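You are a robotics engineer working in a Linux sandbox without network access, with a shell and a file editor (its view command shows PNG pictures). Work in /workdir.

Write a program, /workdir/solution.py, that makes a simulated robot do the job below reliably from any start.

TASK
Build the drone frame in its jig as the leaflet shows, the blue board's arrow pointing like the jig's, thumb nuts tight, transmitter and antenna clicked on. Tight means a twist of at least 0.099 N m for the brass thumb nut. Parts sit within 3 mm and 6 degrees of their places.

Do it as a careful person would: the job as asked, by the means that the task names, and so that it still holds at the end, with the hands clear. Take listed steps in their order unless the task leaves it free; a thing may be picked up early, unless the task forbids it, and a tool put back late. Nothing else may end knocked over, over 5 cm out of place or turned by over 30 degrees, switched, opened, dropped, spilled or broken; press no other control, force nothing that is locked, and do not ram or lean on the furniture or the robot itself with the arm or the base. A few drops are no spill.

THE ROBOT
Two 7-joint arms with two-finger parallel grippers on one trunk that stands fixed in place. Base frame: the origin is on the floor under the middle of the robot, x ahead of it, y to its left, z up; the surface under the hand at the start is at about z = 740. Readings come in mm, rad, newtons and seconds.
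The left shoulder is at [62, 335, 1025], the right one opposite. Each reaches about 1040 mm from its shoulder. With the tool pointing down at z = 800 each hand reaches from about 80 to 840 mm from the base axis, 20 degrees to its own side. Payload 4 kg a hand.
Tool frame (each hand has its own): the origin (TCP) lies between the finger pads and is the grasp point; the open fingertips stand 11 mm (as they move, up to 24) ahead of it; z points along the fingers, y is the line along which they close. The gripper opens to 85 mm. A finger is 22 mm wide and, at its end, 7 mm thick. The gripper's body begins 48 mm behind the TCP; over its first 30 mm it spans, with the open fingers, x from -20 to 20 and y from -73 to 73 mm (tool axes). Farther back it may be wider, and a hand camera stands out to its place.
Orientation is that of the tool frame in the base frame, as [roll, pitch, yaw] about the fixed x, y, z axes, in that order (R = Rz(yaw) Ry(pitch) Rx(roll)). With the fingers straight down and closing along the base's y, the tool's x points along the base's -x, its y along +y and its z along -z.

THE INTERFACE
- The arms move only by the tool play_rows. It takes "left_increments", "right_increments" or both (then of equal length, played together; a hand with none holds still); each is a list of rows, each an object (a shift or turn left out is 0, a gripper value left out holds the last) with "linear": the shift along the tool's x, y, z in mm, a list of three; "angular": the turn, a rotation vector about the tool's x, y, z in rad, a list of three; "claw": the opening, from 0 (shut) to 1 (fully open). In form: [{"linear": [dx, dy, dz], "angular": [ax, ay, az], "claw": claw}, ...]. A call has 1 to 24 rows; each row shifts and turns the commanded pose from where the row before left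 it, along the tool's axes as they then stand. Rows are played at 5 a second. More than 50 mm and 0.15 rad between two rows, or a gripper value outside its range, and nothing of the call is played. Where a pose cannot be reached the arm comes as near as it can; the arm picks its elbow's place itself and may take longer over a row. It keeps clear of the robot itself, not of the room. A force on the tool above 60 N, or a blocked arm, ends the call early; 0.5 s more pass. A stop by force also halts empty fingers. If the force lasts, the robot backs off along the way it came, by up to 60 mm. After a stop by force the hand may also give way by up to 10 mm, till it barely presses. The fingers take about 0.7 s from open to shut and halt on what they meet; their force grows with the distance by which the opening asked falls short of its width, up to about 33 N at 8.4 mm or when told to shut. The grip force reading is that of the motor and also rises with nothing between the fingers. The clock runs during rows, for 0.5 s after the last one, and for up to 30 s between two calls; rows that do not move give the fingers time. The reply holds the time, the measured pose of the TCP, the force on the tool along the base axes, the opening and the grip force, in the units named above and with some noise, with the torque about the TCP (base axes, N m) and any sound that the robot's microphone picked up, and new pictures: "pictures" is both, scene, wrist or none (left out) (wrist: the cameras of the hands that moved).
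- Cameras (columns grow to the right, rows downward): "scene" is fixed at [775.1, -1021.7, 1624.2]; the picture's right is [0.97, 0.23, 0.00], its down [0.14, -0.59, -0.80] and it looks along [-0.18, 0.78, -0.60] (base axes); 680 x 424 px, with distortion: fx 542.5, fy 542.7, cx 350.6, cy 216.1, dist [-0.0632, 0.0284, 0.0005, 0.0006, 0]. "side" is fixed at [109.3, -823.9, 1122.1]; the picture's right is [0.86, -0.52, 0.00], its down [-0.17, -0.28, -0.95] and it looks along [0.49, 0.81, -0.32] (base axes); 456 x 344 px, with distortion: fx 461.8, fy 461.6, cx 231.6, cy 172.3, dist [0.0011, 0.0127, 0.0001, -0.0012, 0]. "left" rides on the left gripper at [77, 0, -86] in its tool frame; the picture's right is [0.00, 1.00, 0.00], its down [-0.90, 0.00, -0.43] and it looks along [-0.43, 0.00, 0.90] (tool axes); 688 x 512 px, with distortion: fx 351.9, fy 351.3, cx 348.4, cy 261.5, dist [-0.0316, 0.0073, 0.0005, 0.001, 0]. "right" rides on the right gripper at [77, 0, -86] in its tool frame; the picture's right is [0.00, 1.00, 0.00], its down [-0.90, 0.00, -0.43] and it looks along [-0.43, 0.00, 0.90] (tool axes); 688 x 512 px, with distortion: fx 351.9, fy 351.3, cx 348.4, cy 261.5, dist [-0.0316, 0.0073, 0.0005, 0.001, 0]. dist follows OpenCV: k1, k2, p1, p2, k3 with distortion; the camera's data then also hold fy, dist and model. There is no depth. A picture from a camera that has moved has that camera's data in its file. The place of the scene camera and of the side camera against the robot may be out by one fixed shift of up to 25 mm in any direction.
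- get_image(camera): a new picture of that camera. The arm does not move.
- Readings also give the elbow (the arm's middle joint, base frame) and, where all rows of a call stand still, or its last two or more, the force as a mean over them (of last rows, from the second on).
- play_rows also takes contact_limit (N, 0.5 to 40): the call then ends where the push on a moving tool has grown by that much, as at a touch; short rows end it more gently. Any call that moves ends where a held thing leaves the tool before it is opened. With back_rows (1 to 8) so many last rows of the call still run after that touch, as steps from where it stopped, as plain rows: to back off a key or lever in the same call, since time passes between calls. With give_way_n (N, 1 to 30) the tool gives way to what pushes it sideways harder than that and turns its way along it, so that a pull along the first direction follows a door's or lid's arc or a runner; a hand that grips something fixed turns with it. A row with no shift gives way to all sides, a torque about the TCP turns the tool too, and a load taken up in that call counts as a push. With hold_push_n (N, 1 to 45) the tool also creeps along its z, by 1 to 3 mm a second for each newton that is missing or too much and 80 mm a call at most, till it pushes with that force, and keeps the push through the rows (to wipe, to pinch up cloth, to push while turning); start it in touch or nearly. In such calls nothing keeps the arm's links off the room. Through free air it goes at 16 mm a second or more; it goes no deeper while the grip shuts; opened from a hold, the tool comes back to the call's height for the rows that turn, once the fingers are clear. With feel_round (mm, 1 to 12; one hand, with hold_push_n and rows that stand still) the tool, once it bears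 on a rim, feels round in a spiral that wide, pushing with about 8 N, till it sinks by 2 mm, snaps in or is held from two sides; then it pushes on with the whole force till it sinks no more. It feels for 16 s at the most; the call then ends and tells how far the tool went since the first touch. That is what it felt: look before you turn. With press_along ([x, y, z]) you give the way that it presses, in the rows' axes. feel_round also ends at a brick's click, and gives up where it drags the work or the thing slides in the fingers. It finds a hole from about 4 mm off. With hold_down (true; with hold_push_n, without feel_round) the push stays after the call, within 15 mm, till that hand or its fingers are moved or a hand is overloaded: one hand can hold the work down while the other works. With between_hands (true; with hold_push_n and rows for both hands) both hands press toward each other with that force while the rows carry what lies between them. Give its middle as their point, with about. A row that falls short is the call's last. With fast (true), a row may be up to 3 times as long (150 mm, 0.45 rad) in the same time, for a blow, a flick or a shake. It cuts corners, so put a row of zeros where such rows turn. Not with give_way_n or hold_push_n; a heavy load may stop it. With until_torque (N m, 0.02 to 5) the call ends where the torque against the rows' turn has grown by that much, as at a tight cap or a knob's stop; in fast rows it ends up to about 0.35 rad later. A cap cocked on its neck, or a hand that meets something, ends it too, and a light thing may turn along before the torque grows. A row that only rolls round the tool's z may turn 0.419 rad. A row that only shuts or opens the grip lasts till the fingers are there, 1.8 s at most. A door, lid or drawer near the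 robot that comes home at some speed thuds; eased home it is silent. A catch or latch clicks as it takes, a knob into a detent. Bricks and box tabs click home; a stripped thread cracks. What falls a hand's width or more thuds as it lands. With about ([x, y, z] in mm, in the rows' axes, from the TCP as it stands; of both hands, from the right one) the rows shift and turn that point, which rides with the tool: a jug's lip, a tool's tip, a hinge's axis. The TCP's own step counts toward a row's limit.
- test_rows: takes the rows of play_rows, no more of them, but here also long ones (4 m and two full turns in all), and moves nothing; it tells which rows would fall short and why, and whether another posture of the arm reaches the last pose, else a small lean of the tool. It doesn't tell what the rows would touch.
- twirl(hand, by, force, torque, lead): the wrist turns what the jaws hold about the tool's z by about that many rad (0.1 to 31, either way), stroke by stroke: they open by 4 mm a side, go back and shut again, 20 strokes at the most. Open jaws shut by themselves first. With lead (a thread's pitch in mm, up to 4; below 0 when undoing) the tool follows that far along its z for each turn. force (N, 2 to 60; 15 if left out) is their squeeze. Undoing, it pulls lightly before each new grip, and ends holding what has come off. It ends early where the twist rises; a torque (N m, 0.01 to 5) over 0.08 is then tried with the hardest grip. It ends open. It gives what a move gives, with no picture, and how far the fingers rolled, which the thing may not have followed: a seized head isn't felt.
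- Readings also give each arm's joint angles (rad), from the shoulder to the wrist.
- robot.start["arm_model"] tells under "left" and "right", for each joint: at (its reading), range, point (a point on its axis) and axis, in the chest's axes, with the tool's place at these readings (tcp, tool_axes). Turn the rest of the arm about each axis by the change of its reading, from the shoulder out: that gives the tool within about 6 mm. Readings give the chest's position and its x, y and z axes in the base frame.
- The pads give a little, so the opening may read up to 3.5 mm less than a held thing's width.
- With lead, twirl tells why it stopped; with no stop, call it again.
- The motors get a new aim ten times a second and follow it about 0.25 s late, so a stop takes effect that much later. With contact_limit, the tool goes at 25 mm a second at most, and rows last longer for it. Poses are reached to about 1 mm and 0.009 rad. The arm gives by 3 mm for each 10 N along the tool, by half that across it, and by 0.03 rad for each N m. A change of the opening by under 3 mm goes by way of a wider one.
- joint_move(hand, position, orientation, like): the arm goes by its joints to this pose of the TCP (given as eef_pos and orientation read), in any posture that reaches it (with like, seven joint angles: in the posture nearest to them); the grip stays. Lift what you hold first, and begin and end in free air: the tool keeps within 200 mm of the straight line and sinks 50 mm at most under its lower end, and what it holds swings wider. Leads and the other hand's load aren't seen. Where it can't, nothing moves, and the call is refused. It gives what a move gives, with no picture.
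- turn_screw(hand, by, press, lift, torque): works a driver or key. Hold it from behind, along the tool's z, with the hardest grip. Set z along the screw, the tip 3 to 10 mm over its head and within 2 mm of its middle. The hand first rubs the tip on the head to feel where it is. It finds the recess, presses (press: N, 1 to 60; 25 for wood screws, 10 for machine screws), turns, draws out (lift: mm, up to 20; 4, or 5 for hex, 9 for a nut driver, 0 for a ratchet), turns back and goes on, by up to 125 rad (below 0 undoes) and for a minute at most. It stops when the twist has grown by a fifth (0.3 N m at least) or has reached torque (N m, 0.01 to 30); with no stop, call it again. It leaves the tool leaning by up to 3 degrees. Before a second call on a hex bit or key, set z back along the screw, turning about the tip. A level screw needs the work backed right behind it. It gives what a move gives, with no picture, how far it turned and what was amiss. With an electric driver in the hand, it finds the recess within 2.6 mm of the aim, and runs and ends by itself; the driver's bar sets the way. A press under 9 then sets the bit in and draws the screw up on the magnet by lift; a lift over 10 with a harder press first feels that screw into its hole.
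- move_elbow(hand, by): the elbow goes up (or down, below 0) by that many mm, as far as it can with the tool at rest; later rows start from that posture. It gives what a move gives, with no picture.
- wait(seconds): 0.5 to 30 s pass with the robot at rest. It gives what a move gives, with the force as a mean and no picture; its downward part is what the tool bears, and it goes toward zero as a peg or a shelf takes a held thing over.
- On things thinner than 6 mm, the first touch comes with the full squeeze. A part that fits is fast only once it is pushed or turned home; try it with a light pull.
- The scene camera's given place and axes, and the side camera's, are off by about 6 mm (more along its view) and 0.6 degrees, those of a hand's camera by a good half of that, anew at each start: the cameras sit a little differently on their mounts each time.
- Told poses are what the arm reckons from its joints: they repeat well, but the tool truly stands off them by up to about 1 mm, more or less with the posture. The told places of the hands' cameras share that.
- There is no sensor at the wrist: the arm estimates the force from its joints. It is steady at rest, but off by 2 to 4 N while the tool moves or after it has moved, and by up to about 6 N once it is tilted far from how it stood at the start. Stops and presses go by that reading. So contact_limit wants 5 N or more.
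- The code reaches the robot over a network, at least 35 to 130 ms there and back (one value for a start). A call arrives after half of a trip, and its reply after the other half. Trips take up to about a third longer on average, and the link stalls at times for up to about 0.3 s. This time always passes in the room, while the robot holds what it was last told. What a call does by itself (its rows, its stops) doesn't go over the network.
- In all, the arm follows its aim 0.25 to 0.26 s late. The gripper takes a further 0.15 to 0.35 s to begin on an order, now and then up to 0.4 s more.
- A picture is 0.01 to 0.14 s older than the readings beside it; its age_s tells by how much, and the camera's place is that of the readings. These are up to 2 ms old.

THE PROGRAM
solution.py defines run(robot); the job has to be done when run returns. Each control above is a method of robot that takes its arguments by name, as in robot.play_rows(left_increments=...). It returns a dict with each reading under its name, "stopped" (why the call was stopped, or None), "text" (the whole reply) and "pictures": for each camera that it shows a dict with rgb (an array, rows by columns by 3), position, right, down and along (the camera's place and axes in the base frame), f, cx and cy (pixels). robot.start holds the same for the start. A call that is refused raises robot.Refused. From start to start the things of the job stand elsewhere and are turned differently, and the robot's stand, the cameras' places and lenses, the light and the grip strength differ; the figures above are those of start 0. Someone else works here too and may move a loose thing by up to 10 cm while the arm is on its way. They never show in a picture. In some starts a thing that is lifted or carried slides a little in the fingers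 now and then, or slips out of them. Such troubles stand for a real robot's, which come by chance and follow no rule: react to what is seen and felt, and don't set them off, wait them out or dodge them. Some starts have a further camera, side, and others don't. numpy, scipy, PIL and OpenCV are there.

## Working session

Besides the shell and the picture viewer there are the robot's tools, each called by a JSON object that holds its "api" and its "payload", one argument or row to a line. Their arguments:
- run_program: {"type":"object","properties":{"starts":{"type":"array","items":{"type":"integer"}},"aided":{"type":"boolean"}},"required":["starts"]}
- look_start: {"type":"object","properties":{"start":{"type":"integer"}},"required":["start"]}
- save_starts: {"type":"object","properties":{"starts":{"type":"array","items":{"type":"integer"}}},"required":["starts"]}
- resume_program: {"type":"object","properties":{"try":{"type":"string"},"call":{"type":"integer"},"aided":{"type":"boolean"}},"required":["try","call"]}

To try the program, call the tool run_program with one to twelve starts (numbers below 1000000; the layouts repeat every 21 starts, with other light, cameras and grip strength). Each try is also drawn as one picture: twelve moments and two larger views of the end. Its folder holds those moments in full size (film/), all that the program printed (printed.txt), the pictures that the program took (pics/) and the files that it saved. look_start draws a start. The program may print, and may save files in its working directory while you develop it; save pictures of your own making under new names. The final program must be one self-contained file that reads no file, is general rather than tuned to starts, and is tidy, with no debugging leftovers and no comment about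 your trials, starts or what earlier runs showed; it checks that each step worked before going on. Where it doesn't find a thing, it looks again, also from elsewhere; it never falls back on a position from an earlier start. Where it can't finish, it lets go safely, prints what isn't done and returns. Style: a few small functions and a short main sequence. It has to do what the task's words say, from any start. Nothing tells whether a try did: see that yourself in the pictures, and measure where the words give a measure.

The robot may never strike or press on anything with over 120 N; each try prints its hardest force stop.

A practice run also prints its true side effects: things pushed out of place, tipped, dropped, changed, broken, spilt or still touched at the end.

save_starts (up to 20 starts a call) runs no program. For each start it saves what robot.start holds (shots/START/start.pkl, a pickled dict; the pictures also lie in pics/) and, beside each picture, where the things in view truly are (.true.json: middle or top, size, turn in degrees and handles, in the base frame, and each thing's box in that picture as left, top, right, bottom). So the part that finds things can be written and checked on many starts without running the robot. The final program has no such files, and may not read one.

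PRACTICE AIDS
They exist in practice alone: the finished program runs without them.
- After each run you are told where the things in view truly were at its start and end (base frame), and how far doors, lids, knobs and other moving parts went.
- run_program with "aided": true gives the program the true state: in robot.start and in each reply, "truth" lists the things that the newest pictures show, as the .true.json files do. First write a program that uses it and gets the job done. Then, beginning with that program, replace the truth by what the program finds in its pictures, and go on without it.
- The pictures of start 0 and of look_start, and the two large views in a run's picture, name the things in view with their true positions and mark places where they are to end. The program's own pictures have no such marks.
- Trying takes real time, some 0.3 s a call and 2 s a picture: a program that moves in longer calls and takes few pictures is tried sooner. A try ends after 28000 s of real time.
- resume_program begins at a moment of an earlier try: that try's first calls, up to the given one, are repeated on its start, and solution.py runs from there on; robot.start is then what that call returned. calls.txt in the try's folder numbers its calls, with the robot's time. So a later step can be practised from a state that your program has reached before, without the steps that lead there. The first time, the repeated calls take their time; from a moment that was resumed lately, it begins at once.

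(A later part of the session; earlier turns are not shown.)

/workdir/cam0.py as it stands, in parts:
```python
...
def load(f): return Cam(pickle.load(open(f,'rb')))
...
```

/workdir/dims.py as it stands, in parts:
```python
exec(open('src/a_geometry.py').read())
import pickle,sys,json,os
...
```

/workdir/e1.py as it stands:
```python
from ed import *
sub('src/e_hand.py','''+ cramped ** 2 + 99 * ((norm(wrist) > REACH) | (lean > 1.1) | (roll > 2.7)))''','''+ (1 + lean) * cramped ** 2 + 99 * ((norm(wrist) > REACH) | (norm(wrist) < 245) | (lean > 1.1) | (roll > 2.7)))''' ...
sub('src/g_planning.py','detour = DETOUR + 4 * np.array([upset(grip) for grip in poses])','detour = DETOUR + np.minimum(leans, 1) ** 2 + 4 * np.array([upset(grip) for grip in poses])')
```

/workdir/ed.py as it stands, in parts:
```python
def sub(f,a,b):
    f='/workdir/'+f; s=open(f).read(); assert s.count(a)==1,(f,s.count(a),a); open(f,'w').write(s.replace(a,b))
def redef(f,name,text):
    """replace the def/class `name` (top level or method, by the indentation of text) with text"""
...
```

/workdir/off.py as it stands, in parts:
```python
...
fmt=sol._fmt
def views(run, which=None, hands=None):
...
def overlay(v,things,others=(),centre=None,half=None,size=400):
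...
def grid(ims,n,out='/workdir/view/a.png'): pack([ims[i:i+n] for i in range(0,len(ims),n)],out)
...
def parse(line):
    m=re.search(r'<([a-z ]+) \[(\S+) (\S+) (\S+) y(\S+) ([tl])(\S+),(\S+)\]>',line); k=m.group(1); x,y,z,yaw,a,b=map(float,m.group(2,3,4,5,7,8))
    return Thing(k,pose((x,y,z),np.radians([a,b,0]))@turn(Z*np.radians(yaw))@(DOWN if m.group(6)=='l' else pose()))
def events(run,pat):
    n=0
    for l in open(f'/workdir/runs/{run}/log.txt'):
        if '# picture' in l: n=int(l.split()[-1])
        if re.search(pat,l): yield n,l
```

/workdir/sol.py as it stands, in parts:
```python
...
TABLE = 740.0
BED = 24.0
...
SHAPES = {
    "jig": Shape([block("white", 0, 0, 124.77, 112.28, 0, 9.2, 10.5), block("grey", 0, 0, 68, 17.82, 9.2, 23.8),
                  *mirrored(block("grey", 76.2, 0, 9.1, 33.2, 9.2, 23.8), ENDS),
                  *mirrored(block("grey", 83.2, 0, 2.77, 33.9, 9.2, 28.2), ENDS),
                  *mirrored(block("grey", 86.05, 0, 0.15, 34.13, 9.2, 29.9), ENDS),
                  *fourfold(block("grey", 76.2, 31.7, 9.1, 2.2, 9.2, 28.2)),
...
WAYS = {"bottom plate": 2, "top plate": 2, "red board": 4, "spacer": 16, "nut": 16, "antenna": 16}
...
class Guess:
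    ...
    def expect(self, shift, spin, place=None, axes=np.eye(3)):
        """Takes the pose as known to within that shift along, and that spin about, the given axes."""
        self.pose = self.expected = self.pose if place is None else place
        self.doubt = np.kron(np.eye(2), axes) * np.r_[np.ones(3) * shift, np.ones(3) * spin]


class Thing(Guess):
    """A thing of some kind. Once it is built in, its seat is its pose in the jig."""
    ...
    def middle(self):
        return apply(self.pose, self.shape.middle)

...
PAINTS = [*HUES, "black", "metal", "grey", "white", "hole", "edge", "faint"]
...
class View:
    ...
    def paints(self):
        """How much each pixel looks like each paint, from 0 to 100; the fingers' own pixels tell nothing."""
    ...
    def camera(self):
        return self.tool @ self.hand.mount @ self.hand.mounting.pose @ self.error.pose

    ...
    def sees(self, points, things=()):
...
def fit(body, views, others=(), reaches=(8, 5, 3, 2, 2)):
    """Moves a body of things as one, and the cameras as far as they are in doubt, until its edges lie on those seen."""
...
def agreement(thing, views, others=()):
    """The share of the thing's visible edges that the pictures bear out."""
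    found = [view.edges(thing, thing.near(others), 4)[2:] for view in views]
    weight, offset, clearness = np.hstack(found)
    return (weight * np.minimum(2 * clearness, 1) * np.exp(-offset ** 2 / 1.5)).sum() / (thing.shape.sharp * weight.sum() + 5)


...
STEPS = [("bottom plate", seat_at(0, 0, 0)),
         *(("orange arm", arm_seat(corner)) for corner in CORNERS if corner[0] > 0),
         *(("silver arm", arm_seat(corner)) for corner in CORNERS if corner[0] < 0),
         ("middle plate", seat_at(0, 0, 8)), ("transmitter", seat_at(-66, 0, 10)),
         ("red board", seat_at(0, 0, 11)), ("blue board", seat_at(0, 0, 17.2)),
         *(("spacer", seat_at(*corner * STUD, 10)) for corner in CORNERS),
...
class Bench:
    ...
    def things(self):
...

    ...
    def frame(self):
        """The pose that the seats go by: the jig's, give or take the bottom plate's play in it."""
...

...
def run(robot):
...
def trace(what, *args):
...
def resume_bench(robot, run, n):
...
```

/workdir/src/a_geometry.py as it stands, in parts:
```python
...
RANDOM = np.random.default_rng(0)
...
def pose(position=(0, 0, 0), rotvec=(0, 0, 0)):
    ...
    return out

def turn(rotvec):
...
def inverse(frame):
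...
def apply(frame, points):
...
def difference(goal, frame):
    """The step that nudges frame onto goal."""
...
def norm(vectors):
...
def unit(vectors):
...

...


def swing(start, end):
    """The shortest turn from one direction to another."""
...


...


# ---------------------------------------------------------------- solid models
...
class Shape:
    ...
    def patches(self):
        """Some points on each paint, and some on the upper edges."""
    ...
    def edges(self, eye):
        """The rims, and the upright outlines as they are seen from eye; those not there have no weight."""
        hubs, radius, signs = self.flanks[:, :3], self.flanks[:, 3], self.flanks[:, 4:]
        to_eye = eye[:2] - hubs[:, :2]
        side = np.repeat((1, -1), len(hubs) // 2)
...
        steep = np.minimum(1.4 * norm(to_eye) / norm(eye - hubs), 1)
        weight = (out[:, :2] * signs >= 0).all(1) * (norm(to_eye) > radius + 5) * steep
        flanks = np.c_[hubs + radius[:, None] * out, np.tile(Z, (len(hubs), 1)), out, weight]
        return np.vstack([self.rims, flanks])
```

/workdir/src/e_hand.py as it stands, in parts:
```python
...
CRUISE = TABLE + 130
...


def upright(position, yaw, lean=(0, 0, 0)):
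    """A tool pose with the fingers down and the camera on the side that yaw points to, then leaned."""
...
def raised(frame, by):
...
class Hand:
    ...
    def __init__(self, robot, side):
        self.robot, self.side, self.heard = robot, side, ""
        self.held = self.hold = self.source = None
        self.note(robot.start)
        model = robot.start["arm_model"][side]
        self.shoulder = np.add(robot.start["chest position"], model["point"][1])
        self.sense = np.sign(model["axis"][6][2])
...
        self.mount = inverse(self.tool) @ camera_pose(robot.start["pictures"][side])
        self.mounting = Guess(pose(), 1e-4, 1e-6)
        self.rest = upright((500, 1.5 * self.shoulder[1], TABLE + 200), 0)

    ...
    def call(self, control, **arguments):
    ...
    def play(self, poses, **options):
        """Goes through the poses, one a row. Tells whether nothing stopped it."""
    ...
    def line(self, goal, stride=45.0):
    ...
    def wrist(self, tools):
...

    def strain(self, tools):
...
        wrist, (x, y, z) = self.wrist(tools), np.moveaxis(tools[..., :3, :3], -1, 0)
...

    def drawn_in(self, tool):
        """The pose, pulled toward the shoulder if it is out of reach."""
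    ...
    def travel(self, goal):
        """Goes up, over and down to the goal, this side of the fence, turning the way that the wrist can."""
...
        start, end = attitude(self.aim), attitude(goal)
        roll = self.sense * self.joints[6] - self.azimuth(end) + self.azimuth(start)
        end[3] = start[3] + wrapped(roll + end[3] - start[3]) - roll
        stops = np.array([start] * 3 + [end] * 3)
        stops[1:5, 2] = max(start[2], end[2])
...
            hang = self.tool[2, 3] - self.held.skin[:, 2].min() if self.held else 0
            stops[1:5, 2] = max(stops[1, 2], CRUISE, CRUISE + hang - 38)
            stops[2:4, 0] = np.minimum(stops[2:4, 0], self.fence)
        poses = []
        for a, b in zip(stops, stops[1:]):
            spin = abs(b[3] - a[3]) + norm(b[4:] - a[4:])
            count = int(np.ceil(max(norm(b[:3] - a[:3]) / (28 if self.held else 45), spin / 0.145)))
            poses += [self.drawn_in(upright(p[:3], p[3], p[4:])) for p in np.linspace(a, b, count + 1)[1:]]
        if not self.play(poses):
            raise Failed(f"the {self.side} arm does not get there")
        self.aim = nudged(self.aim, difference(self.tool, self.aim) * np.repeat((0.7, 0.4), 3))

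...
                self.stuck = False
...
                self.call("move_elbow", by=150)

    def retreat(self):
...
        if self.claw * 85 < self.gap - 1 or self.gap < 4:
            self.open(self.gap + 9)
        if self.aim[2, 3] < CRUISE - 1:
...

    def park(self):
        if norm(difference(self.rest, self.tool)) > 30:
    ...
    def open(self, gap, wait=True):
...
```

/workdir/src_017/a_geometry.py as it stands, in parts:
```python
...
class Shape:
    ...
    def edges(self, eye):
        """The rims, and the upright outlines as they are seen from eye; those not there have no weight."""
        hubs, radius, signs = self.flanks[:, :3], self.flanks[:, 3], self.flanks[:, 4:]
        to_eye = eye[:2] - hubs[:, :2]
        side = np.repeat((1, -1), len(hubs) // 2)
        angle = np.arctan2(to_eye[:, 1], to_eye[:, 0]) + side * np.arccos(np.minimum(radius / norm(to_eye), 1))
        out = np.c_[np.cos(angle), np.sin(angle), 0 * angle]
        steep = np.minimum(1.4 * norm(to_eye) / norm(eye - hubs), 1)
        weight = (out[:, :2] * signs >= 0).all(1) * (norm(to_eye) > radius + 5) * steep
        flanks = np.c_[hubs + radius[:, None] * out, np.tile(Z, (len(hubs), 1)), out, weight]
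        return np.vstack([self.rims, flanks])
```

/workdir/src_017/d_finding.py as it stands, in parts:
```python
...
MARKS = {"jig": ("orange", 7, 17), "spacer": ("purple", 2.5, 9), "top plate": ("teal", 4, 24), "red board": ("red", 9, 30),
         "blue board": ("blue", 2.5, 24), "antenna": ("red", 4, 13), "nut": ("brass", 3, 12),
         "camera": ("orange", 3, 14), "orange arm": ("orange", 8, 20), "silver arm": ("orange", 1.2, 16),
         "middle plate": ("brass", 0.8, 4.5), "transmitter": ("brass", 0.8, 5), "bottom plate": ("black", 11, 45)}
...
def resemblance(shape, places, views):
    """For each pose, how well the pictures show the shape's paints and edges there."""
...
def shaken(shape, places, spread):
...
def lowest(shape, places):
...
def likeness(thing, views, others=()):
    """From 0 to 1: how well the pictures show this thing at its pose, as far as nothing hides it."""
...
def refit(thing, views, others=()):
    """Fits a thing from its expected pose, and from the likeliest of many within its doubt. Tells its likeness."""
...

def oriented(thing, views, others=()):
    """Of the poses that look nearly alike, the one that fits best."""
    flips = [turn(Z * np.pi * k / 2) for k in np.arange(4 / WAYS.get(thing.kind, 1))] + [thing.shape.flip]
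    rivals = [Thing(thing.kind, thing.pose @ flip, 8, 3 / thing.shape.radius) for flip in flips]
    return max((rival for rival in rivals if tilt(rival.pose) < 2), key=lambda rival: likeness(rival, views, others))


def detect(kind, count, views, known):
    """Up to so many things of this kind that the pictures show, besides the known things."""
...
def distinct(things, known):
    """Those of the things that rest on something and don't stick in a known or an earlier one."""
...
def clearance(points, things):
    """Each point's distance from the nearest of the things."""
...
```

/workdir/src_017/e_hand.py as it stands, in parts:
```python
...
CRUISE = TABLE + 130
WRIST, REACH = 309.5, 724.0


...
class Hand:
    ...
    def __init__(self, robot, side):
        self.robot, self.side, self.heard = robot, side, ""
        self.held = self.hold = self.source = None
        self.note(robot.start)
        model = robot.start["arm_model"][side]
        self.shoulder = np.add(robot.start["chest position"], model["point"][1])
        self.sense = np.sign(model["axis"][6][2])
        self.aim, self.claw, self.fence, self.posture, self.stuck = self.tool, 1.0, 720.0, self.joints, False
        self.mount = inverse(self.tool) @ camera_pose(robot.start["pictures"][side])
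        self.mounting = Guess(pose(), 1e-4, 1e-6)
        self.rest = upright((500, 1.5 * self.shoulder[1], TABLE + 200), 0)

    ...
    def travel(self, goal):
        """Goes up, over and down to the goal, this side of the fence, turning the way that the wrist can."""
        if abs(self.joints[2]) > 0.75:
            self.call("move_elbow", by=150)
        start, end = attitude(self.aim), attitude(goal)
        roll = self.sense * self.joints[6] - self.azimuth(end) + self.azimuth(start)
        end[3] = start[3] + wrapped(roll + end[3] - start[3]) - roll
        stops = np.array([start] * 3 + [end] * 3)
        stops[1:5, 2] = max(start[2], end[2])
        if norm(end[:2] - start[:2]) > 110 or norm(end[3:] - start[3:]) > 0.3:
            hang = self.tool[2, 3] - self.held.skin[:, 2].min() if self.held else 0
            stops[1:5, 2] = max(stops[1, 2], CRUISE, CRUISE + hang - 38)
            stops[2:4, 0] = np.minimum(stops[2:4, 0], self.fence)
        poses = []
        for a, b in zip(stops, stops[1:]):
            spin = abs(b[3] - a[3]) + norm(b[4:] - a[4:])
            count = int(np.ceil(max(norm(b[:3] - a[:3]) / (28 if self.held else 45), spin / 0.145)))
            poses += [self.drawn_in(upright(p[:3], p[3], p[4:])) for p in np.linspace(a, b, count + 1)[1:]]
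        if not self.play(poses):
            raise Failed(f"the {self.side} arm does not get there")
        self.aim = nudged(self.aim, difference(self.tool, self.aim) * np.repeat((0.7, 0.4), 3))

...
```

View /workdir/view/a.png

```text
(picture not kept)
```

```bash
cd /workdir && export OMP_NUM_THREADS=1 OPENBLAS_NUM_THREADS=1; cp -r src src_017
python - <<'E'
from ed import *
f='src/e_hand.py'
sub(f,"WRIST, REACH = 309.5, 724.0\n","UPPER_ARM, FOREARM, WRIST, REACH = 420.8, 314.4, 309.5, 724.0\nPOSTURE = [0, 0.5, 0, 1.5, 0, 1.1, 0]\n")
sub(f,"self.aim, self.claw, self.fence, self.posture, self.stuck = self.tool, 1.0, 720.0, self.joints, False","self.aim, self.claw, self.fence, self.stuck = self.tool, 1.0, 720.0, False")
redef(f,'strain','''
    def strain(self, tools):
        """How awkward these tool poses are for the arm with its elbow up; 99 or more where it cannot take them."""
        wrist, (x, y, z) = self.wrist(tools), np.moveaxis(tools[..., :3, :3], -1, 0)
        reach, side = norm(wrist), unit(np.cross(Z, wrist))
        along = np.clip((reach ** 2 + FOREARM ** 2 - UPPER_ARM ** 2) / (2 * reach * FOREARM), -1, 1)[..., None]
        forearm = along * unit(wrist) + np.sqrt(1 - along ** 2) * np.cross(side, unit(wrist))
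        hinge = unit(np.cross(forearm, z))
        lean, twist, flex = angle(-Z, z), angle(side, hinge), angle(forearm, z)
        roll = np.maximum(angle(hinge, -y), np.abs(np.arctan2((x * side).sum(-1), -(y * side).sum(-1))))
        cramped = np.maximum(380 - norm(wrist[..., :2]), 0) / 100 + np.maximum(0.5 - flex, 0) / 0.3
        return (1.3 * lean ** 2 + twist ** 2 / 2 + (roll / 2.8) ** 4 + (1 + lean) * cramped ** 2
                + 99 * ((reach > REACH) | (reach < 245) | (lean > 1.1) | (roll > 2.7) | (twist > 1.7) | (flex > 1.95)))
''')
sub(f,'''        if abs(self.joints[2]) > 0.75:
            self.call("move_elbow", by=150)
        start, end''','''        self.straighten()
        start, end''')
sub(f,"if norm(end[:2] - start[:2]) > 110 or norm(end[3:] - start[3:]) > 0.3:","if norm(end[:2] - start[:2]) > 12 or norm(end[3:] - start[3:]) > 0.12:")
redef(f,'retreat','''
    def straighten(self):
        """Lifts an elbow that has drifted; an arm that is wound up or at its limits takes its resting posture."""
        with suppress(self.robot.Refused):
            if self.stuck or not self.held and (self.joints[1] < -0.3 or self.joints[5] < 0 or abs(self.joints[4]) > 2.2):
                self.play(self.line(self.drawn_in(raised(self.aim, max(CRUISE + 100 - self.aim[2, 3], 0)))))
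                self.stuck = False
                self.call("joint_move", position=(self.rest[:3, 3] + 40 * Z).tolist(), orientation=[np.pi, 0, 0], like=POSTURE)
            elif abs(self.joints[2]) > 0.75:
                self.call("move_elbow", by=150)

    def retreat(self):
        """Loosens the fingers and rises."""
        if self.claw * 85 < self.gap - 1 or self.gap < 4:
            self.open(self.gap + 9)
        if self.aim[2, 3] < CRUISE - 1:
            self.play(self.line(self.drawn_in(raised(self.aim, CRUISE - self.aim[2, 3]))))
''')
f='src/a_geometry.py'
redef(f,'swing','''
def angle(a, b):
    return np.arccos(np.clip((a * b).sum(-1), -1, 1))


def swing(start, end):
    """The shortest turn from one direction to another."""
    return unit(np.cross(start, end)) * angle(start, end)
''')
redef(f,'tilt','''
def tilt(frames):
    return angle(frames[..., :3, 2], Z)
''')
sub(f,'''        angle = np.arctan2(to_eye[:, 1], to_eye[:, 0]) + side * np.arccos(np.minimum(radius / norm(to_eye), 1))
        out = np.c_[np.cos(angle), np.sin(angle), 0 * angle]''','''        bearing = np.arctan2(to_eye[:, 1], to_eye[:, 0]) + side * np.arccos(np.minimum(radius / norm(to_eye), 1))
        out = np.c_[np.cos(bearing), np.sin(bearing), 0 * bearing]''')
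E
python - <<'E'
import pickle,numpy as np
d=pickle.load(open('/workdir/shots/0/start.pkl','rb')); m=d['arm_model']['left']; P=np.array(m['point'])
print(m['range'], [np.linalg.norm(P[a]-P[b]).round(1) for a,b in((1,3),(3,5))], np.linalg.norm(P[5]-m['tcp']))
E
python build.py; cat t_plan.py; cat t_right.py; Q=1 V=2 W=260 ./lg 017_start113 | head -8
```

```text
[[-3.05433, 3.05433], [-2.19911, 2.19911], [-3.05433, 3.05433], [0.03491, 2.53073], [-3.05433, 3.05433], [-2.04204, 2.04204], [-3.05433, 3.05433]] [np.float64(420.8), np.float64(314.5)] 309.50003231017604
1425 lines
from off import *
import sys
def bench_of(s):
    vs,_=surveyed2(s); k=[Thing(*a) for a in pickle.load(open(f'view/known{s}.pkl','rb'))]
    b=Bench.__new__(Bench); b.hands=[vs[0].hand,vs[9].hand]; b.views=vs[:18]; b.jig=k[0]; b.fixed=k[:2]; b.loose=k[2:]; b.built=[]
    for h in b.hands: h.rest=h.tool=upright((500,1.5*h.shoulder[1],940),0); h.fence=k[1].pose[0,3]-45
    return b
for s in map(int,sys.argv[1:]):
    b=bench_of(s); out=[]; t0=time.time()
    for kind,seat in STEPS:
        for _ in range(6):
            part=next((p for p in b.loose if p.kind==kind),None)
            if not part: out.append('NONE'); break
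            hin=in_the_way(b) or lying_on(b,part); p=hin or part; t1=time.time()
            try: plan=best_plan(b,p,None if hin else seat)
            except Failed as e: out.append('FAIL '+p.kind); b.loose.remove(p); break
            out.append(f"{p.kind[:3]}{'!' if hin else ''} {plan.hand.side[0]}{plan.cost:.1f}"+(f" p{plan.grip.pitch}" if plan.grip.pitch else '')+(f' {time.time()-t1:.0f}s' if time.time()-t1>2 else ''))
            if plan.seat is not None:
                b.loose.remove(p); p.seat=plan.seat; p.pose=b.frame@plan.seat; b.built.append(p); break
            plan.hand.held,plan.hand.hold,plan.hand.gap=p,inverse(plan.grip.pose),plan.grip.width
            p.pose=free_place(b,plan.hand); out[-1]+=f" >{p.middle[0]:.0f},{p.middle[1]:.0f}"
    print(s,'; '.join(out),f'{time.time()-t0:.0f}s',flush=True)
from off import *
rng=np.random.default_rng(1)
b=sol.resume_bench(None,'016_start129',9)
for h in b.hands: h.tool=h.rest
for kind,lean in (('antenna',1.52),('spacer',1.57),('nut',1.57),('nut',3.14),('camera',1.57)):
    part=[t for t in b.loose if t.kind==kind][0]; keep=part.pose
    for i in range(7):
        while True:
            P=pose((rng.uniform(330,850),rng.uniform(-400,450),0),Z*rng.uniform(-3.14,3.14))@turn(Y*lean)@turn(Z*(rng.uniform(-3,3) if kind!='camera' else np.pi)); part.pose=raised(P,TABLE-lowest(part.shape,P))
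            if clearance(part.skin,part.near(b.things)).min()>5: break
        out=f'{kind} {part.middle[:2].round()} top {np.degrees(np.arctan2(*part.pose[1::-1,2])):.0f}:'; t0=time.time()
        for r in range(4):
            p=best_plan(b,part,None); h=p.hand; h.held,h.hold,h.gap,h.source=part,inverse(p.grip.pose),p.grip.width,part.pose
            pl=free_place(b,h); out+=f' [{h.side[0]} c{p.cost:.1f} lean {np.pi-tilt(part.pose@p.grip.pose):.2f}->{np.pi-tilt(pl@p.grip.pose):.2f} tilt {tilt(pl):.2f} drop {lowest(part.shape,pl)-TABLE:.1f} at {pl[:2,3].round()}]'
            if tilt(pl)<.3: break
            P=nudged(pl,np.r_[0,0,0,unit(np.cross(Z,pl[:3,2]))*(1.55-tilt(pl))]); part.pose=raised(P,TABLE-lowest(part.shape,P))
        print(out,f'{time.time()-t0:.1f}s')
    part.pose=keep
1.6 . r move_elbow {'by': 150} [514.80 -174.20 1009.50 y-180.0 l0.0,-0.1] e(-0.10 0.00 0.00 0.00 0.00 0.00) g85.2 F[-0.6, -0.1, 0.4] q[0.1, 0.5, -0.4, 1.4, 0.2, 1.3, 2.7] {'right hand out of reach, approached as far as the arm can': 'row 1'}
7.0 . r 24 [500.40 -503.00 940.40 y-0.1 l0.1,-0.1] e(0.40 -0.05 0.40 0.15 -0.11 -0.11) g85.2 F[-0.7, -0.2, 0.8] q[-0.1, 0.5, 0.4, 1.6, -0.2, 1.1, 0.6]
10.0 . l move_elbow {'by': 150} [468.40 275.20 1053.10 y-179.9 l-0.1,-0.0] e(0.20 -0.40 0.20 -0.13 -0.00 -0.00) g85.2 F[-0.7, 1.4, 1.5] q[2.8, -0.3, 2.6, 1.6, 0.2, 1.4, 2.9] {'left hand out of reach, approached as far as the arm can': 'row 1'}
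15.4 . l 24 [413.00 462.60 967.50 y-0.1 l-0.2,0.2] e(-0.01 -0.17 -0.42 -0.21 0.23 -0.11) g85.2 F[1.4, 0.3, 0.2] q[2.2, -0.3, 2.5, 1.9, 0.2, 1.1, 0.2]
16.1 . l 1 [413.10 462.50 967.70 y-0.2 l-0.1,0.1] e(0.10 -0.15 0.07 -0.01 0.02 -0.18) g85.2 F[1.2, 1.1, -0.2] q[2.2, -0.3, 2.5, 1.9, 0.2, 1.1, 0.2]
16.1 # picture 1
17.2 . l move_elbow {'by': 150} [413.10 462.50 967.70 y-0.2 l-0.1,0.1] e(0.10 -0.15 0.07 -0.01 0.02 -0.18) g85.2 F[1.5, 0.8, -0.1] q[2.2, -0.3, 2.5, 1.9, 0.2, 1.1, 0.2] {'left hand out of reach, approached as far as the arm can': 'row 1'}
19.0 . l 6 [614.80 480.00 994.10 y0.4 l-0.0,0.1] e(0.41 0.93 0.02 -0.03 0.11 0.40) g85.2 F[-0.7, 1.0, 1.3] q[2.6, -0.7, 2.5, 1.1, 0.4, 1.4, 0.0]
```

```bash
cd /workdir && export OMP_NUM_THREADS=1 OPENBLAS_NUM_THREADS=1; python - <<'E'
from ed import *
f='src/e_hand.py'
redef(f,'straighten','''
    def straighten(self):
        """Lifts an elbow that has drifted; an arm that is wound up or at its limits takes its resting posture."""
        with suppress(self.robot.Refused):
            if abs(self.joints[2]) > 0.75:
                self.call("move_elbow", by=150)
            if self.stuck or not self.held and (np.abs(self.joints[:5:2]).max() > 2.1 or self.joints[5] < 0):
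                clear = pose((min(self.fence - self.aim[0, 3], 0), 0, max(CRUISE + 100 - self.aim[2, 3], 0))) @ self.aim
                self.play(self.line(raised(self.aim, 30)))
                self.play(self.line(self.drawn_in(clear)))
                self.stuck = False
                self.call("joint_move", position=(self.rest[:3, 3] + 40 * Z).tolist(), orientation=[np.pi, 0, 0], like=POSTURE)
''')
f='src/d_finding.py'
redef(f,'seeds','''
def seeds(kind, view, mark, known):
    """Spots where a thing of this kind may show the mark, unless they belong to a known loose thing."""
    paint, thinnest, thickest = mark
    mask = cv2.morphologyEx(np.uint8(view.paints[..., PAINTS.index(paint)] > 35), cv2.MORPH_CLOSE, np.ones((7, 7)))
    depth = cv2.distanceTransform(mask, cv2.DIST_L2, 3)
    smooth = cv2.GaussianBlur(depth, (0, 0), 2)
    rows, columns = np.nonzero((smooth == cv2.dilate(smooth, np.ones((17, 17)))) & (depth > 0))
    spots = view.spot(np.c_[columns, rows], TABLE + 4 + SHAPES[kind].patches[paint][:, 2].mean())
    widths = depth[rows, columns] * apply(inverse(view.camera), spots)[:, 2] / view.focal[0]
    on_table = (spots[:, 0] > 200) & (spots[:, 0] < 1080) & (np.abs(spots[:, 1]) < view.hand.edge + 10)
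    spots = spots[(widths > thinnest) & (widths < thickest) & on_table]
    return spots[view.sees(spots, [thing for thing in known if thing.kind not in ("jig", "top plate") and thing.seat is None])]
''')
redef(f,'search','''
def search(shape, paint, eye, spot, floors, leans, views, trials):
    """For each lean, the best pose at which the shape shows that paint on the ray from eye to spot; the best first."""
    count, brood = trials * len(leans), 20
    angles = np.c_[RANDOM.uniform(-np.pi, np.pi, count), np.repeat(leans, trials), RANDOM.uniform(-np.pi, np.pi, count)]
    places = np.tile(pose(), (count, 1, 1))
    places[:, :3, :3] = Rotation.from_euler("zxz", angles).as_matrix()
    if shape.radius > 60:
        rolled = angles[:, 1] > 0.7
        angles[:, 0] = np.pi * (angles[:, 0] > 0) + RANDOM.normal(0, 0.25, count)
        places[rolled, :3, :3] = Rotation.from_euler("zxz", angles).as_matrix()[rolled]
    heights = TABLE + RANDOM.choice(floors, count) - lowest(shape, places)
    marks = np.einsum("nij,nj->ni", places[:, :3, :3], RANDOM.choice(shape.patches[paint], count))
    places[:, :3, 3] = eye + np.outer(heights + marks[:, 2] - eye[2], spot - eye) / (spot - eye)[2] - marks
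    for spread in np.geomspace(2 + shape.radius / 8, 0.7, 14):
        scores = resemblance(shape, places, views) * (lowest(shape, places) > TABLE - 4) * (places[:, 2, 2] + 12) / 13
        scores = scores.reshape(len(leans), -1)
        best = places.reshape(len(leans), -1, 4, 4)[np.arange(len(leans)), scores.argmax(1)]
        if scores.max() < 0.3 - spread / 100:
            return []
        places = shaken(shape, np.repeat(best, brood, 0), spread)
        places[::brood] = best
    return [best[k] for k in np.argsort(-scores.max(1)) if scores[k].max() > 0.33]
''')
redef(f,'detect','''
def candidates(kind, eye, spot, paint, views, known, thorough):
    """Likely poses of a thing seen at that spot. A thorough search also tries it toppled in every way."""
    shape = SHAPES[kind]
    floors = [0, 0, 9, 9, 11, BED] + list({thing.seat[2, 3] + thing.shape.solids[0, 6] for thing in known if
                                           thing.seat is not None and norm(thing.middle - spot) < thing.shape.radius + 50})
    leans = [0, 0, 0, 0, 0.1, 0.25] + ([0.8, np.pi / 2] if shape.radius < 38 else [0.2, 0.3])
    places = search(shape, paint, eye, spot, floors, leans, views, 125)[:1]
    for leans in ([0, 0.1, 0.2, 0.3, 0.4, 0.5, 0.65], [0.8, 1.2, 1.57, 1.57, 1.57, 2, 2.4, 3.1]) * thorough:
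        places += search(shape, paint, eye, spot, floors, leans, views, 400)[:3]
    return places


def detect(kind, count, views, known, hints=(), thorough=False):
    """Up to so many things of this kind that the pictures show, besides the known things. Hints are poses to try first."""
    found, tried = [], []
    for thing in (Thing(kind, place, 1.5, 1.5 / SHAPES[kind].radius) for place in hints):
        found.append((refit(thing, views, known), oriented(thing, views, known)))
    for mark, view in product([MARKS[kind]] + [("black", 2.5, 9)] * (thorough and "arm" in kind), views):
        for spot in seeds(kind, view, mark, known):
            sure = distinct([thing for score, thing in found if score > 0.55], known)
            if len(sure) >= count or clearance(spot[None], sure)[0] < 2 or any(norm(spot - s) < 3 + 2 * mark[1] for s in tried):
                continue
            tried.append(spot)
            near = sorted((other for other in views if other.sees(spot[None])[0]),
                          key=lambda other: norm(other.camera[:3, 3] - spot) + 200 * (other.hand.shoulder[1] * spot[1] < 0))
            for place in candidates(kind, view.camera[:3, 3], spot, mark[0], near[:3], known, thorough):
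                thing = oriented(Thing(kind, place), near[:3], known)
                fit([thing], near[:4], known, (8, 6, 4, 3, 2, 2))
                thing = oriented(thing, near[:3], known)
                credit = (max(thing.pose[2, 2], 0) + 6) / 7 * (1 if len(near) > 1 else 0.7)
                found.append((credit * likeness(thing, near[:4], known), thing))
                trace("candidate", thing, found[-1][0], len(near))
    return distinct([thing for score, thing in sorted(found, key=lambda pair: -pair[0]) if score > 0.25], known)[:count]
''')
redef(f,'oriented','''
def oriented(thing, views, others=()):
    """Of the poses that look nearly alike, the one that fits best; in doubt, the right way up."""
    flips = [turn(Z * np.pi * k / 2) for k in np.arange(4 / WAYS.get(thing.kind, 1))] + [thing.shape.flip]
    rivals = [Thing(thing.kind, thing.pose @ flip, 8, 3 / thing.shape.radius) for flip in flips]
    doubt = 0.1 if thing.kind in ("orange arm", "silver arm", "nut", "antenna") else 1
    return max(rivals, key=lambda rival: likeness(rival, views, others) - doubt * (tilt(rival.pose) > 2))
''')
E
python build.py
cat > t_again.py <<'E'
from off import *
import sys,os
# re-run detection on the recorded find_again views
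ims=[]
for a in sys.argv[1:]:
    run,*ts=a.split(':'); run=sorted(glob.glob(f'/workdir/runs/*_start{run}'))[-1].split('/')[-1] if '_' not in run else run
    step=0; last=None
    for n,l in events(run,' (again|STEP|DROP|located) '):
        w=l.split()
        if w[1]=='STEP': step=int(w[2]); continue
        if w[1]!='again': last=parse(l); continue
        if ts and not any(abs(float(w[0])-float(t))<1 for t in ts): continue
        b=sol.resume_bench(None,run,step); vs=views(run,[n-2,n-1,n]); kind=last.kind
        for v in vs: v.error.expect(0.3,0.001)
        # the loose one of this kind that is missing now is unknown: keep only those still seen
        b.loose=[t for t in b.loose if t.kind!=kind or not any(v.sees(t.middle[None])[0] for v in vs) or refit(Thing(kind,t.pose,1,.02),vs,t.near(b.things))>0.4]
        hints=[last.pose]+[b.frame@s for k,s in STEPS[step:step+1] if k==kind]
        t0=time.time(); f=detect(kind,1,vs,b.things,hints,True)
        print(run[-3:],w[0],fmt(f),f'{likeness(f[0],vs,b.things):.2f}' if f else '',f'{time.time()-t0:.0f}s',flush=True)
        c=f[0].middle if f else np.r_[last.middle[:2],765]
        ims.append(overlay(vs[0],f,b.things,centre=c,half=max(SHAPES[kind].radius*1.7,45 if f else 110),size=270))
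grid(ims,5,os.environ.get('O','/workdir/view/a.png'))
E
for r in 105 106 110 111 112; do echo == $r; G=" again " W=75 ./lg 017_start$r | head -9; done
```

```text
1441 lines
== 105
157.4 again [<spacer [438.32 1.21 738.57 y-49.5 t-0.0,0.6]>]
241.1 again [<orange arm [605.43 56.33 795.40 y-42.4 t11.3,13.4]>]
363.6 again []
511.8 again []
600.5 again []
742.3 again []
889.2 again []
1040.3 again []
1217.9 again []
== 106
168.8 again [<nut [343.89 0.42 740.11 y-75.2 t5.3,6.4]>]
294.1 again [<orange arm [577.19 -79.18 800.93 y-137.4 t12.2,-12.0]>]
307.3 again []
386.0 again []
525.4 again []
662.2 again [<orange arm [575.96 -79.80 800.56 y-137.0 t14.9,-9.2]>]
674.9 again [<orange arm [577.04 -80.66 805.62 y-138.1 t16.4,-13.8]>]
688.0 again [<orange arm [575.00 -80.84 802.75 y-137.3 t17.2,-11.0]>]
708.5 again []
== 110
314.9 again [<silver arm [697.00 -113.32 740.09 y-95.7 t0.0,-0.1]>]
339.6 again [<silver arm [287.72 -71.85 739.78 y-24.8 t0.3,-0.3]>]
409.1 again [<silver arm [358.76 -86.80 739.62 y-54.8 t0.2,0.2]>]
455.2 again [<silver arm [617.65 89.98 805.60 y137.6 t-13.0,-17.3]>]
486.1 again [<silver arm [643.60 89.38 777.05 y157.2 t-2.0,-16.4]>]
589.2 again []
617.4 again [<middle plate [653.24 202.20 744.93 y14.0 t-8.0,-0.5]>]
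801.1 again [<middle plate [369.99 -50.07 744.03 y-44.1 t1.6,-3.3]>]
869.6 again []
== 111
163.0 again [<antenna [445.27 1.45 739.51 y-170.7 t-0.3,0.1]>]
218.0 again [<orange arm [686.87 -128.02 758.54 y-63.0 t11.4,-0.0]>]
469.2 again [<silver arm [395.18 33.06 740.26 y90.5 t-0.2,-1.2]>]
750.6 again [<middle plate [370.56 -0.72 740.40 y-67.2 t0.1,-0.1]>]
898.3 again [<middle plate [370.78 1.16 740.34 y-67.4 t0.1,-0.1]>]
982.1 again []
1175.1 again []
1259.2 again []
1337.7 again []
== 112
167.0 again [<blue board [702.27 235.34 745.46 y-90.2 t-17.1,0.3]>]
248.8 again [<orange arm [590.99 -56.61 739.91 y-34.9 t0.0,-0.3]>]
317.7 again [<orange arm [609.57 39.41 766.29 y-98.7 t12.9,-2.3]>]
349.7 again []
474.9 again []
607.8 again []
738.6 again []
867.1 again []
999.7 again []
```

```bash
cd /workdir && export OMP_NUM_THREADS=1 OPENBLAS_NUM_THREADS=1; timeout 560 python t_again.py 105:241.1:363.6 106:294.1:307.3:662.2 110:455.2:486.1:589.2:869.6 111:982.1:1175.1 112:317.7:349.7 114:247.4:758.5:889.3:941.5:1170.3:1397.9:1491.5
```

```text
105 241.1 [<orange arm [609.24 58.42 809.42 y-44.6 t18.0,16.6]>] 0.66 4s
105 363.6 []  41s
106 294.1 [<orange arm [577.28 -87.22 820.72 y-140.6 t26.4,-19.2]>] 0.56 23s
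106 307.3 [<orange arm [577.24 -87.15 820.49 y-140.7 t25.9,-19.6]>] 0.62 4s
106 662.2 [<orange arm [577.17 -87.10 819.97 y-140.6 t25.7,-19.3]>] 0.49 16s
110 455.2 [<silver arm [617.56 91.75 809.35 y138.6 t-15.1,-19.6]>] 0.47 151s
110 486.1 [<silver arm [643.62 89.60 777.64 y157.4 t-1.0,-17.2]>] 0.50 119s
110 589.2 []  0s
110 869.6 [<middle plate [636.47 50.18 767.00 y-90.9 t-1.9,0.9]>] 0.52 4s
111 982.1 [<middle plate [639.17 -49.67 776.27 y-89.6 t0.2,-7.9]>] 0.67 1s
111 1175.1 [<transmitter [638.47 15.99 774.99 y-89.9 t0.1,0.4]>] 0.68 1s
112 317.7 [<orange arm [614.33 36.84 779.00 y-102.4 t22.2,-1.2]>] 0.55 4s
112 349.7 [<orange arm [434.96 13.17 739.70 y132.1 t-0.3,0.3]>] 0.37 40s
114 247.4 [<orange arm [484.89 7.51 772.12 y-72.2 t19.0,-0.7]>] 0.69 4s
114 758.5 [<spacer [676.44 42.28 754.21 y17.6 t-84.7,32.8]>] 0.64 4s
114 889.3 [<spacer [687.02 70.67 751.16 y-94.1 t83.7,-33.0]>] 0.57 1s
114 941.5 [<spacer [675.29 43.19 754.56 y-136.9 t-81.8,51.4]>] 0.52 10s
114 1170.3 [<spacer [365.03 -152.77 743.86 y-13.5 t32.0,84.5]>] 0.68 1s
114 1397.9 [<camera [718.50 239.19 740.29 y85.2 t0.3,-0.4]>] 0.55 3s
114 1491.5 [<top plate [588.10 99.54 803.65 y-90.6 t-0.1,-0.1]>] 0.80 1s
```

View /workdir/view/a.png

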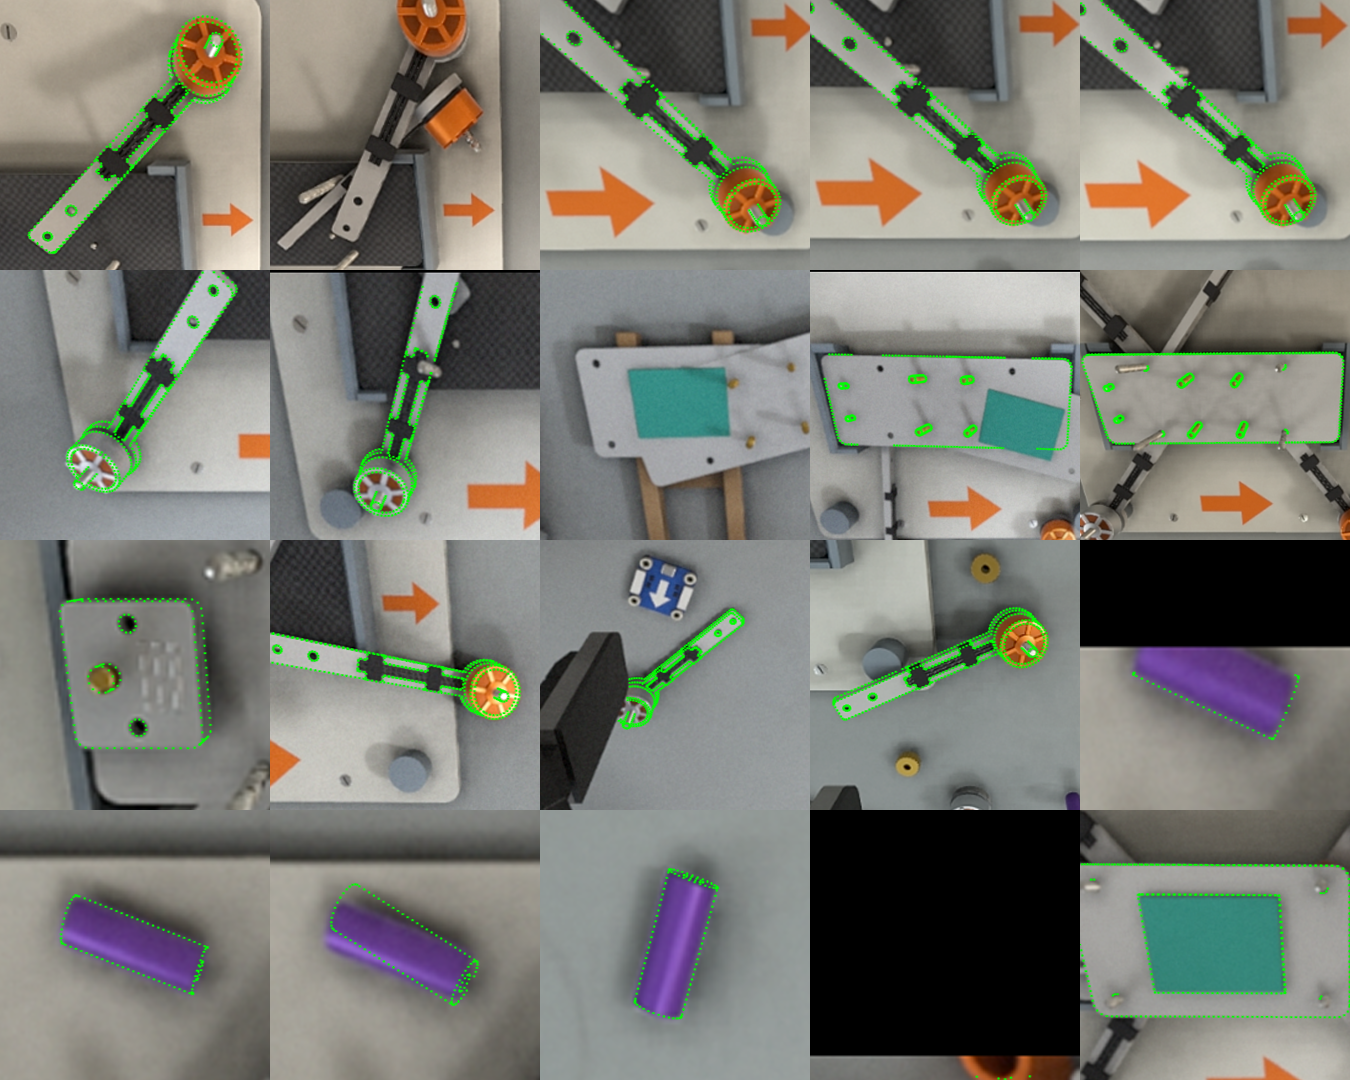

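```bash
cd /workdir && export OMP_NUM_THREADS=1 OPENBLAS_NUM_THREADS=1; python - <<'E'
from off import *
run='017_start114'
b=sol.resume_bench(None,run,12)
print(fmt(b.home))
for n,l in events(run,' (located|again) '):
    t=float(l.split()[0])
    if 860<t<900:
        v=views(run,[n])[0]; j=Thing('jig',b.home,(3,3,3),0.006); fit([j],[v],b.built,(14,9,5,3,2)); print(t,v.hand.side,fmt(v.tool),fmt(difference(j.pose,b.home)),round(agreement(j,[v],b.built),2))
run='017_start112'
n=[n for n,l in events(run,' again ') if l.split()[0]=='349.7'][0]
grid([overlay(v,[],size=450) for v in views(run,range(n-5,n+1))],3)
E
V=1 W=150 ./lg 017_start112 317 350; G="calibrated|pads" ./lg 017_start114
```

```text
[587.54 100.13 740.09 y-90.0 t-0.1,0.1]
868.9 left [589.50 87.90 869.10 y68.0 l-31.9,12.7] (0.10 -0.62 -0.54 0.02 -0.06 -0.08) 0.9
873.8 left [679.30 46.70 805.20 y68.0 l0.1,-0.2] (0.63 -0.16 -0.42 0.05 0.02 -0.08) 0.83
878.5 left [672.80 77.90 796.80 y61.4 l-40.0,-5.2] (0.48 0.44 0.36 0.07 0.17 -0.25) 0.7
889.3 left [688.10 60.20 915.20 y0.1 l-2.4,-5.3] (0.15 -0.39 -0.69 -0.07 0.09 -0.06) 0.86
892.7 left [568.10 -14.90 870.30 y-18.4 l-3.6,-10.9] (0.17 -0.61 -0.84 -0.03 0.11 -0.10) 0.82
895.7 left [673.30 59.80 808.50 y-10.4 l-2.5,-11.4] (0.14 -0.30 -0.90 -0.11 -0.09 -0.07) 0.87
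317.7 # picture 52
317.7 again [<orange arm [609.57 39.41 766.29 y-98.7 t12.9,-2.3]>]
323.0 # picture 53
323.0 located <orange arm [613.73 36.94 767.09 y-101.3 t14.7,-3.0]> 0.30 [0.28, 0.21]
325.9 # picture 54
325.9 located <orange arm [614.26 37.46 774.12 y-102.6 t18.9,-1.2]> 0.54 [0.41, 0.25]
331.8 . r 6 {cl: 6} [604.10 -10.10 781.90 y77.6 l19.0,-0.9] g23.0 F[-0.5, 0.2, 0.8]
333.3 grasped [-0.57, -0.0, 2.45]
337.2 DROP <orange arm [617.10 57.40 824.46 y-139.9 t0.1,0.1]>
337.2 TROUBLE practice drop
345.4 # picture 55
347.7 # picture 56
349.7 # picture 57
349.7 again []
60.2 calibrated <jig [587.70 99.63 739.98 y-90.0 t-0.1,0.0]> (-0.60 3.02 3.29 0.42 0.09 0.14) 0.88
60.2 pads (-0.14 -0.14 0.26 0.00 0.00 0.00)
110.3 calibrated <jig [587.54 100.13 740.09 y-90.0 t-0.1,0.1]> (-1.83 -2.74 9.65 0.20 -0.11 -0.08) 0.92
110.3 pads (-0.14 -0.31 0.10 0.00 0.00 0.00)
```

View /workdir/view/a.png

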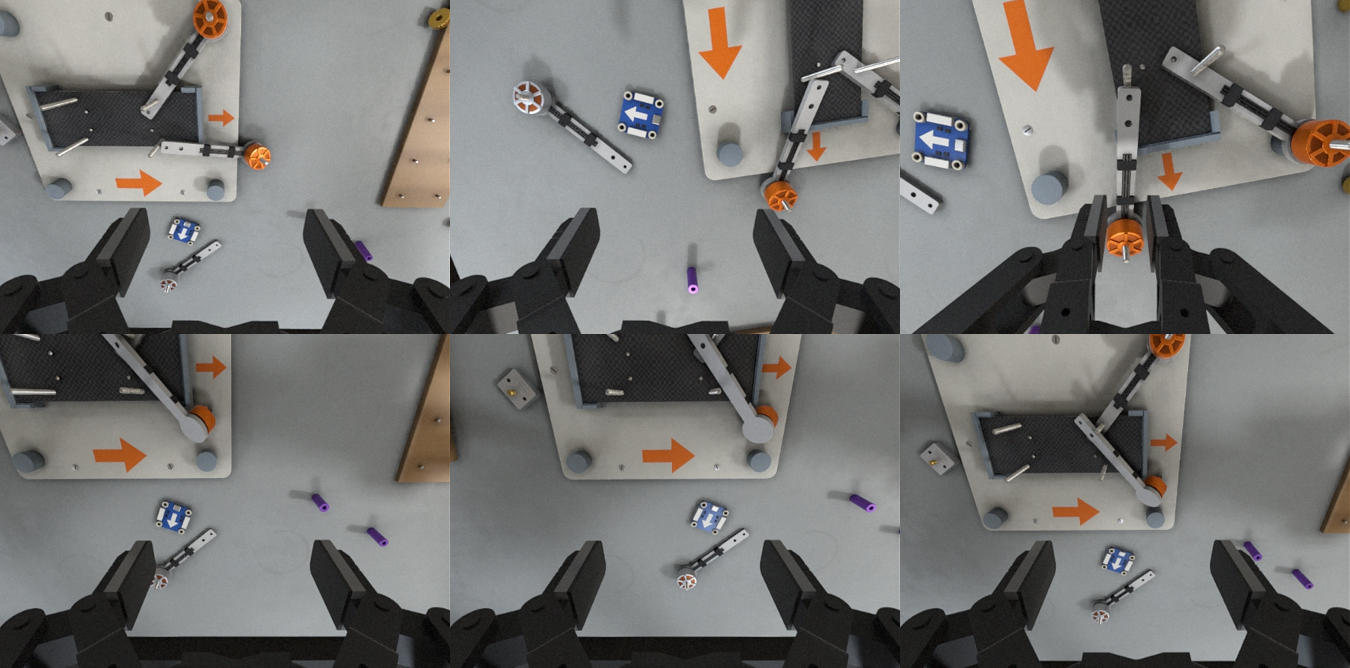

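```bash
cd /workdir && export OMP_NUM_THREADS=1 OPENBLAS_NUM_THREADS=1; python - <<'E'
from off import *
run='017_start112'
for n in (0,2):
    b=sol.resume_bench(None,run,n); print([fmt(t) for t in b.loose if 'arm' in t.kind or t.kind=='spacer'], len(b.loose))
c=np.array([410,40,745.])
vs=[v for v in b.views if v.sees(c[None])[0]]
grid([overlay(v,[t for t in b.loose if 'arm' in t.kind],centre=c,half=130,size=330) for v in vs][:8],4)
E
```

```text
['<spacer [581.39 -339.63 739.31 y21.2 t-0.1,0.5]>', '<spacer [496.58 -131.23 739.61 y-101.4 t0.8,-0.2]>', '<spacer [446.84 -212.89 739.04 y-51.3 t0.8,0.4]>', '<spacer [719.91 -304.11 747.33 y20.5 t-0.6,0.2]>', '<orange arm [623.46 -82.64 739.32 y-44.8 t-0.1,0.2]>', '<orange arm [326.88 -330.16 739.65 y53.4 t0.2,0.1]>', '<silver arm [654.90 -391.22 738.84 y19.9 t0.2,0.0]>', '<silver arm [457.72 -27.68 739.21 y140.7 t0.8,-0.0]>'] 20
['<spacer [581.39 -339.63 739.31 y21.2 t-0.1,0.5]>', '<spacer [496.58 -131.23 739.61 y-101.4 t0.8,-0.2]>', '<spacer [446.84 -212.89 739.04 y-51.3 t0.8,0.4]>', '<spacer [719.91 -304.11 747.33 y20.5 t-0.6,0.2]>', '<silver arm [654.90 -391.22 738.84 y19.9 t0.2,0.0]>', '<silver arm [457.72 -27.68 739.21 y140.7 t0.8,-0.0]>', '<orange arm [590.99 -56.61 739.91 y-34.9 t0.0,-0.3]>'] 18
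```

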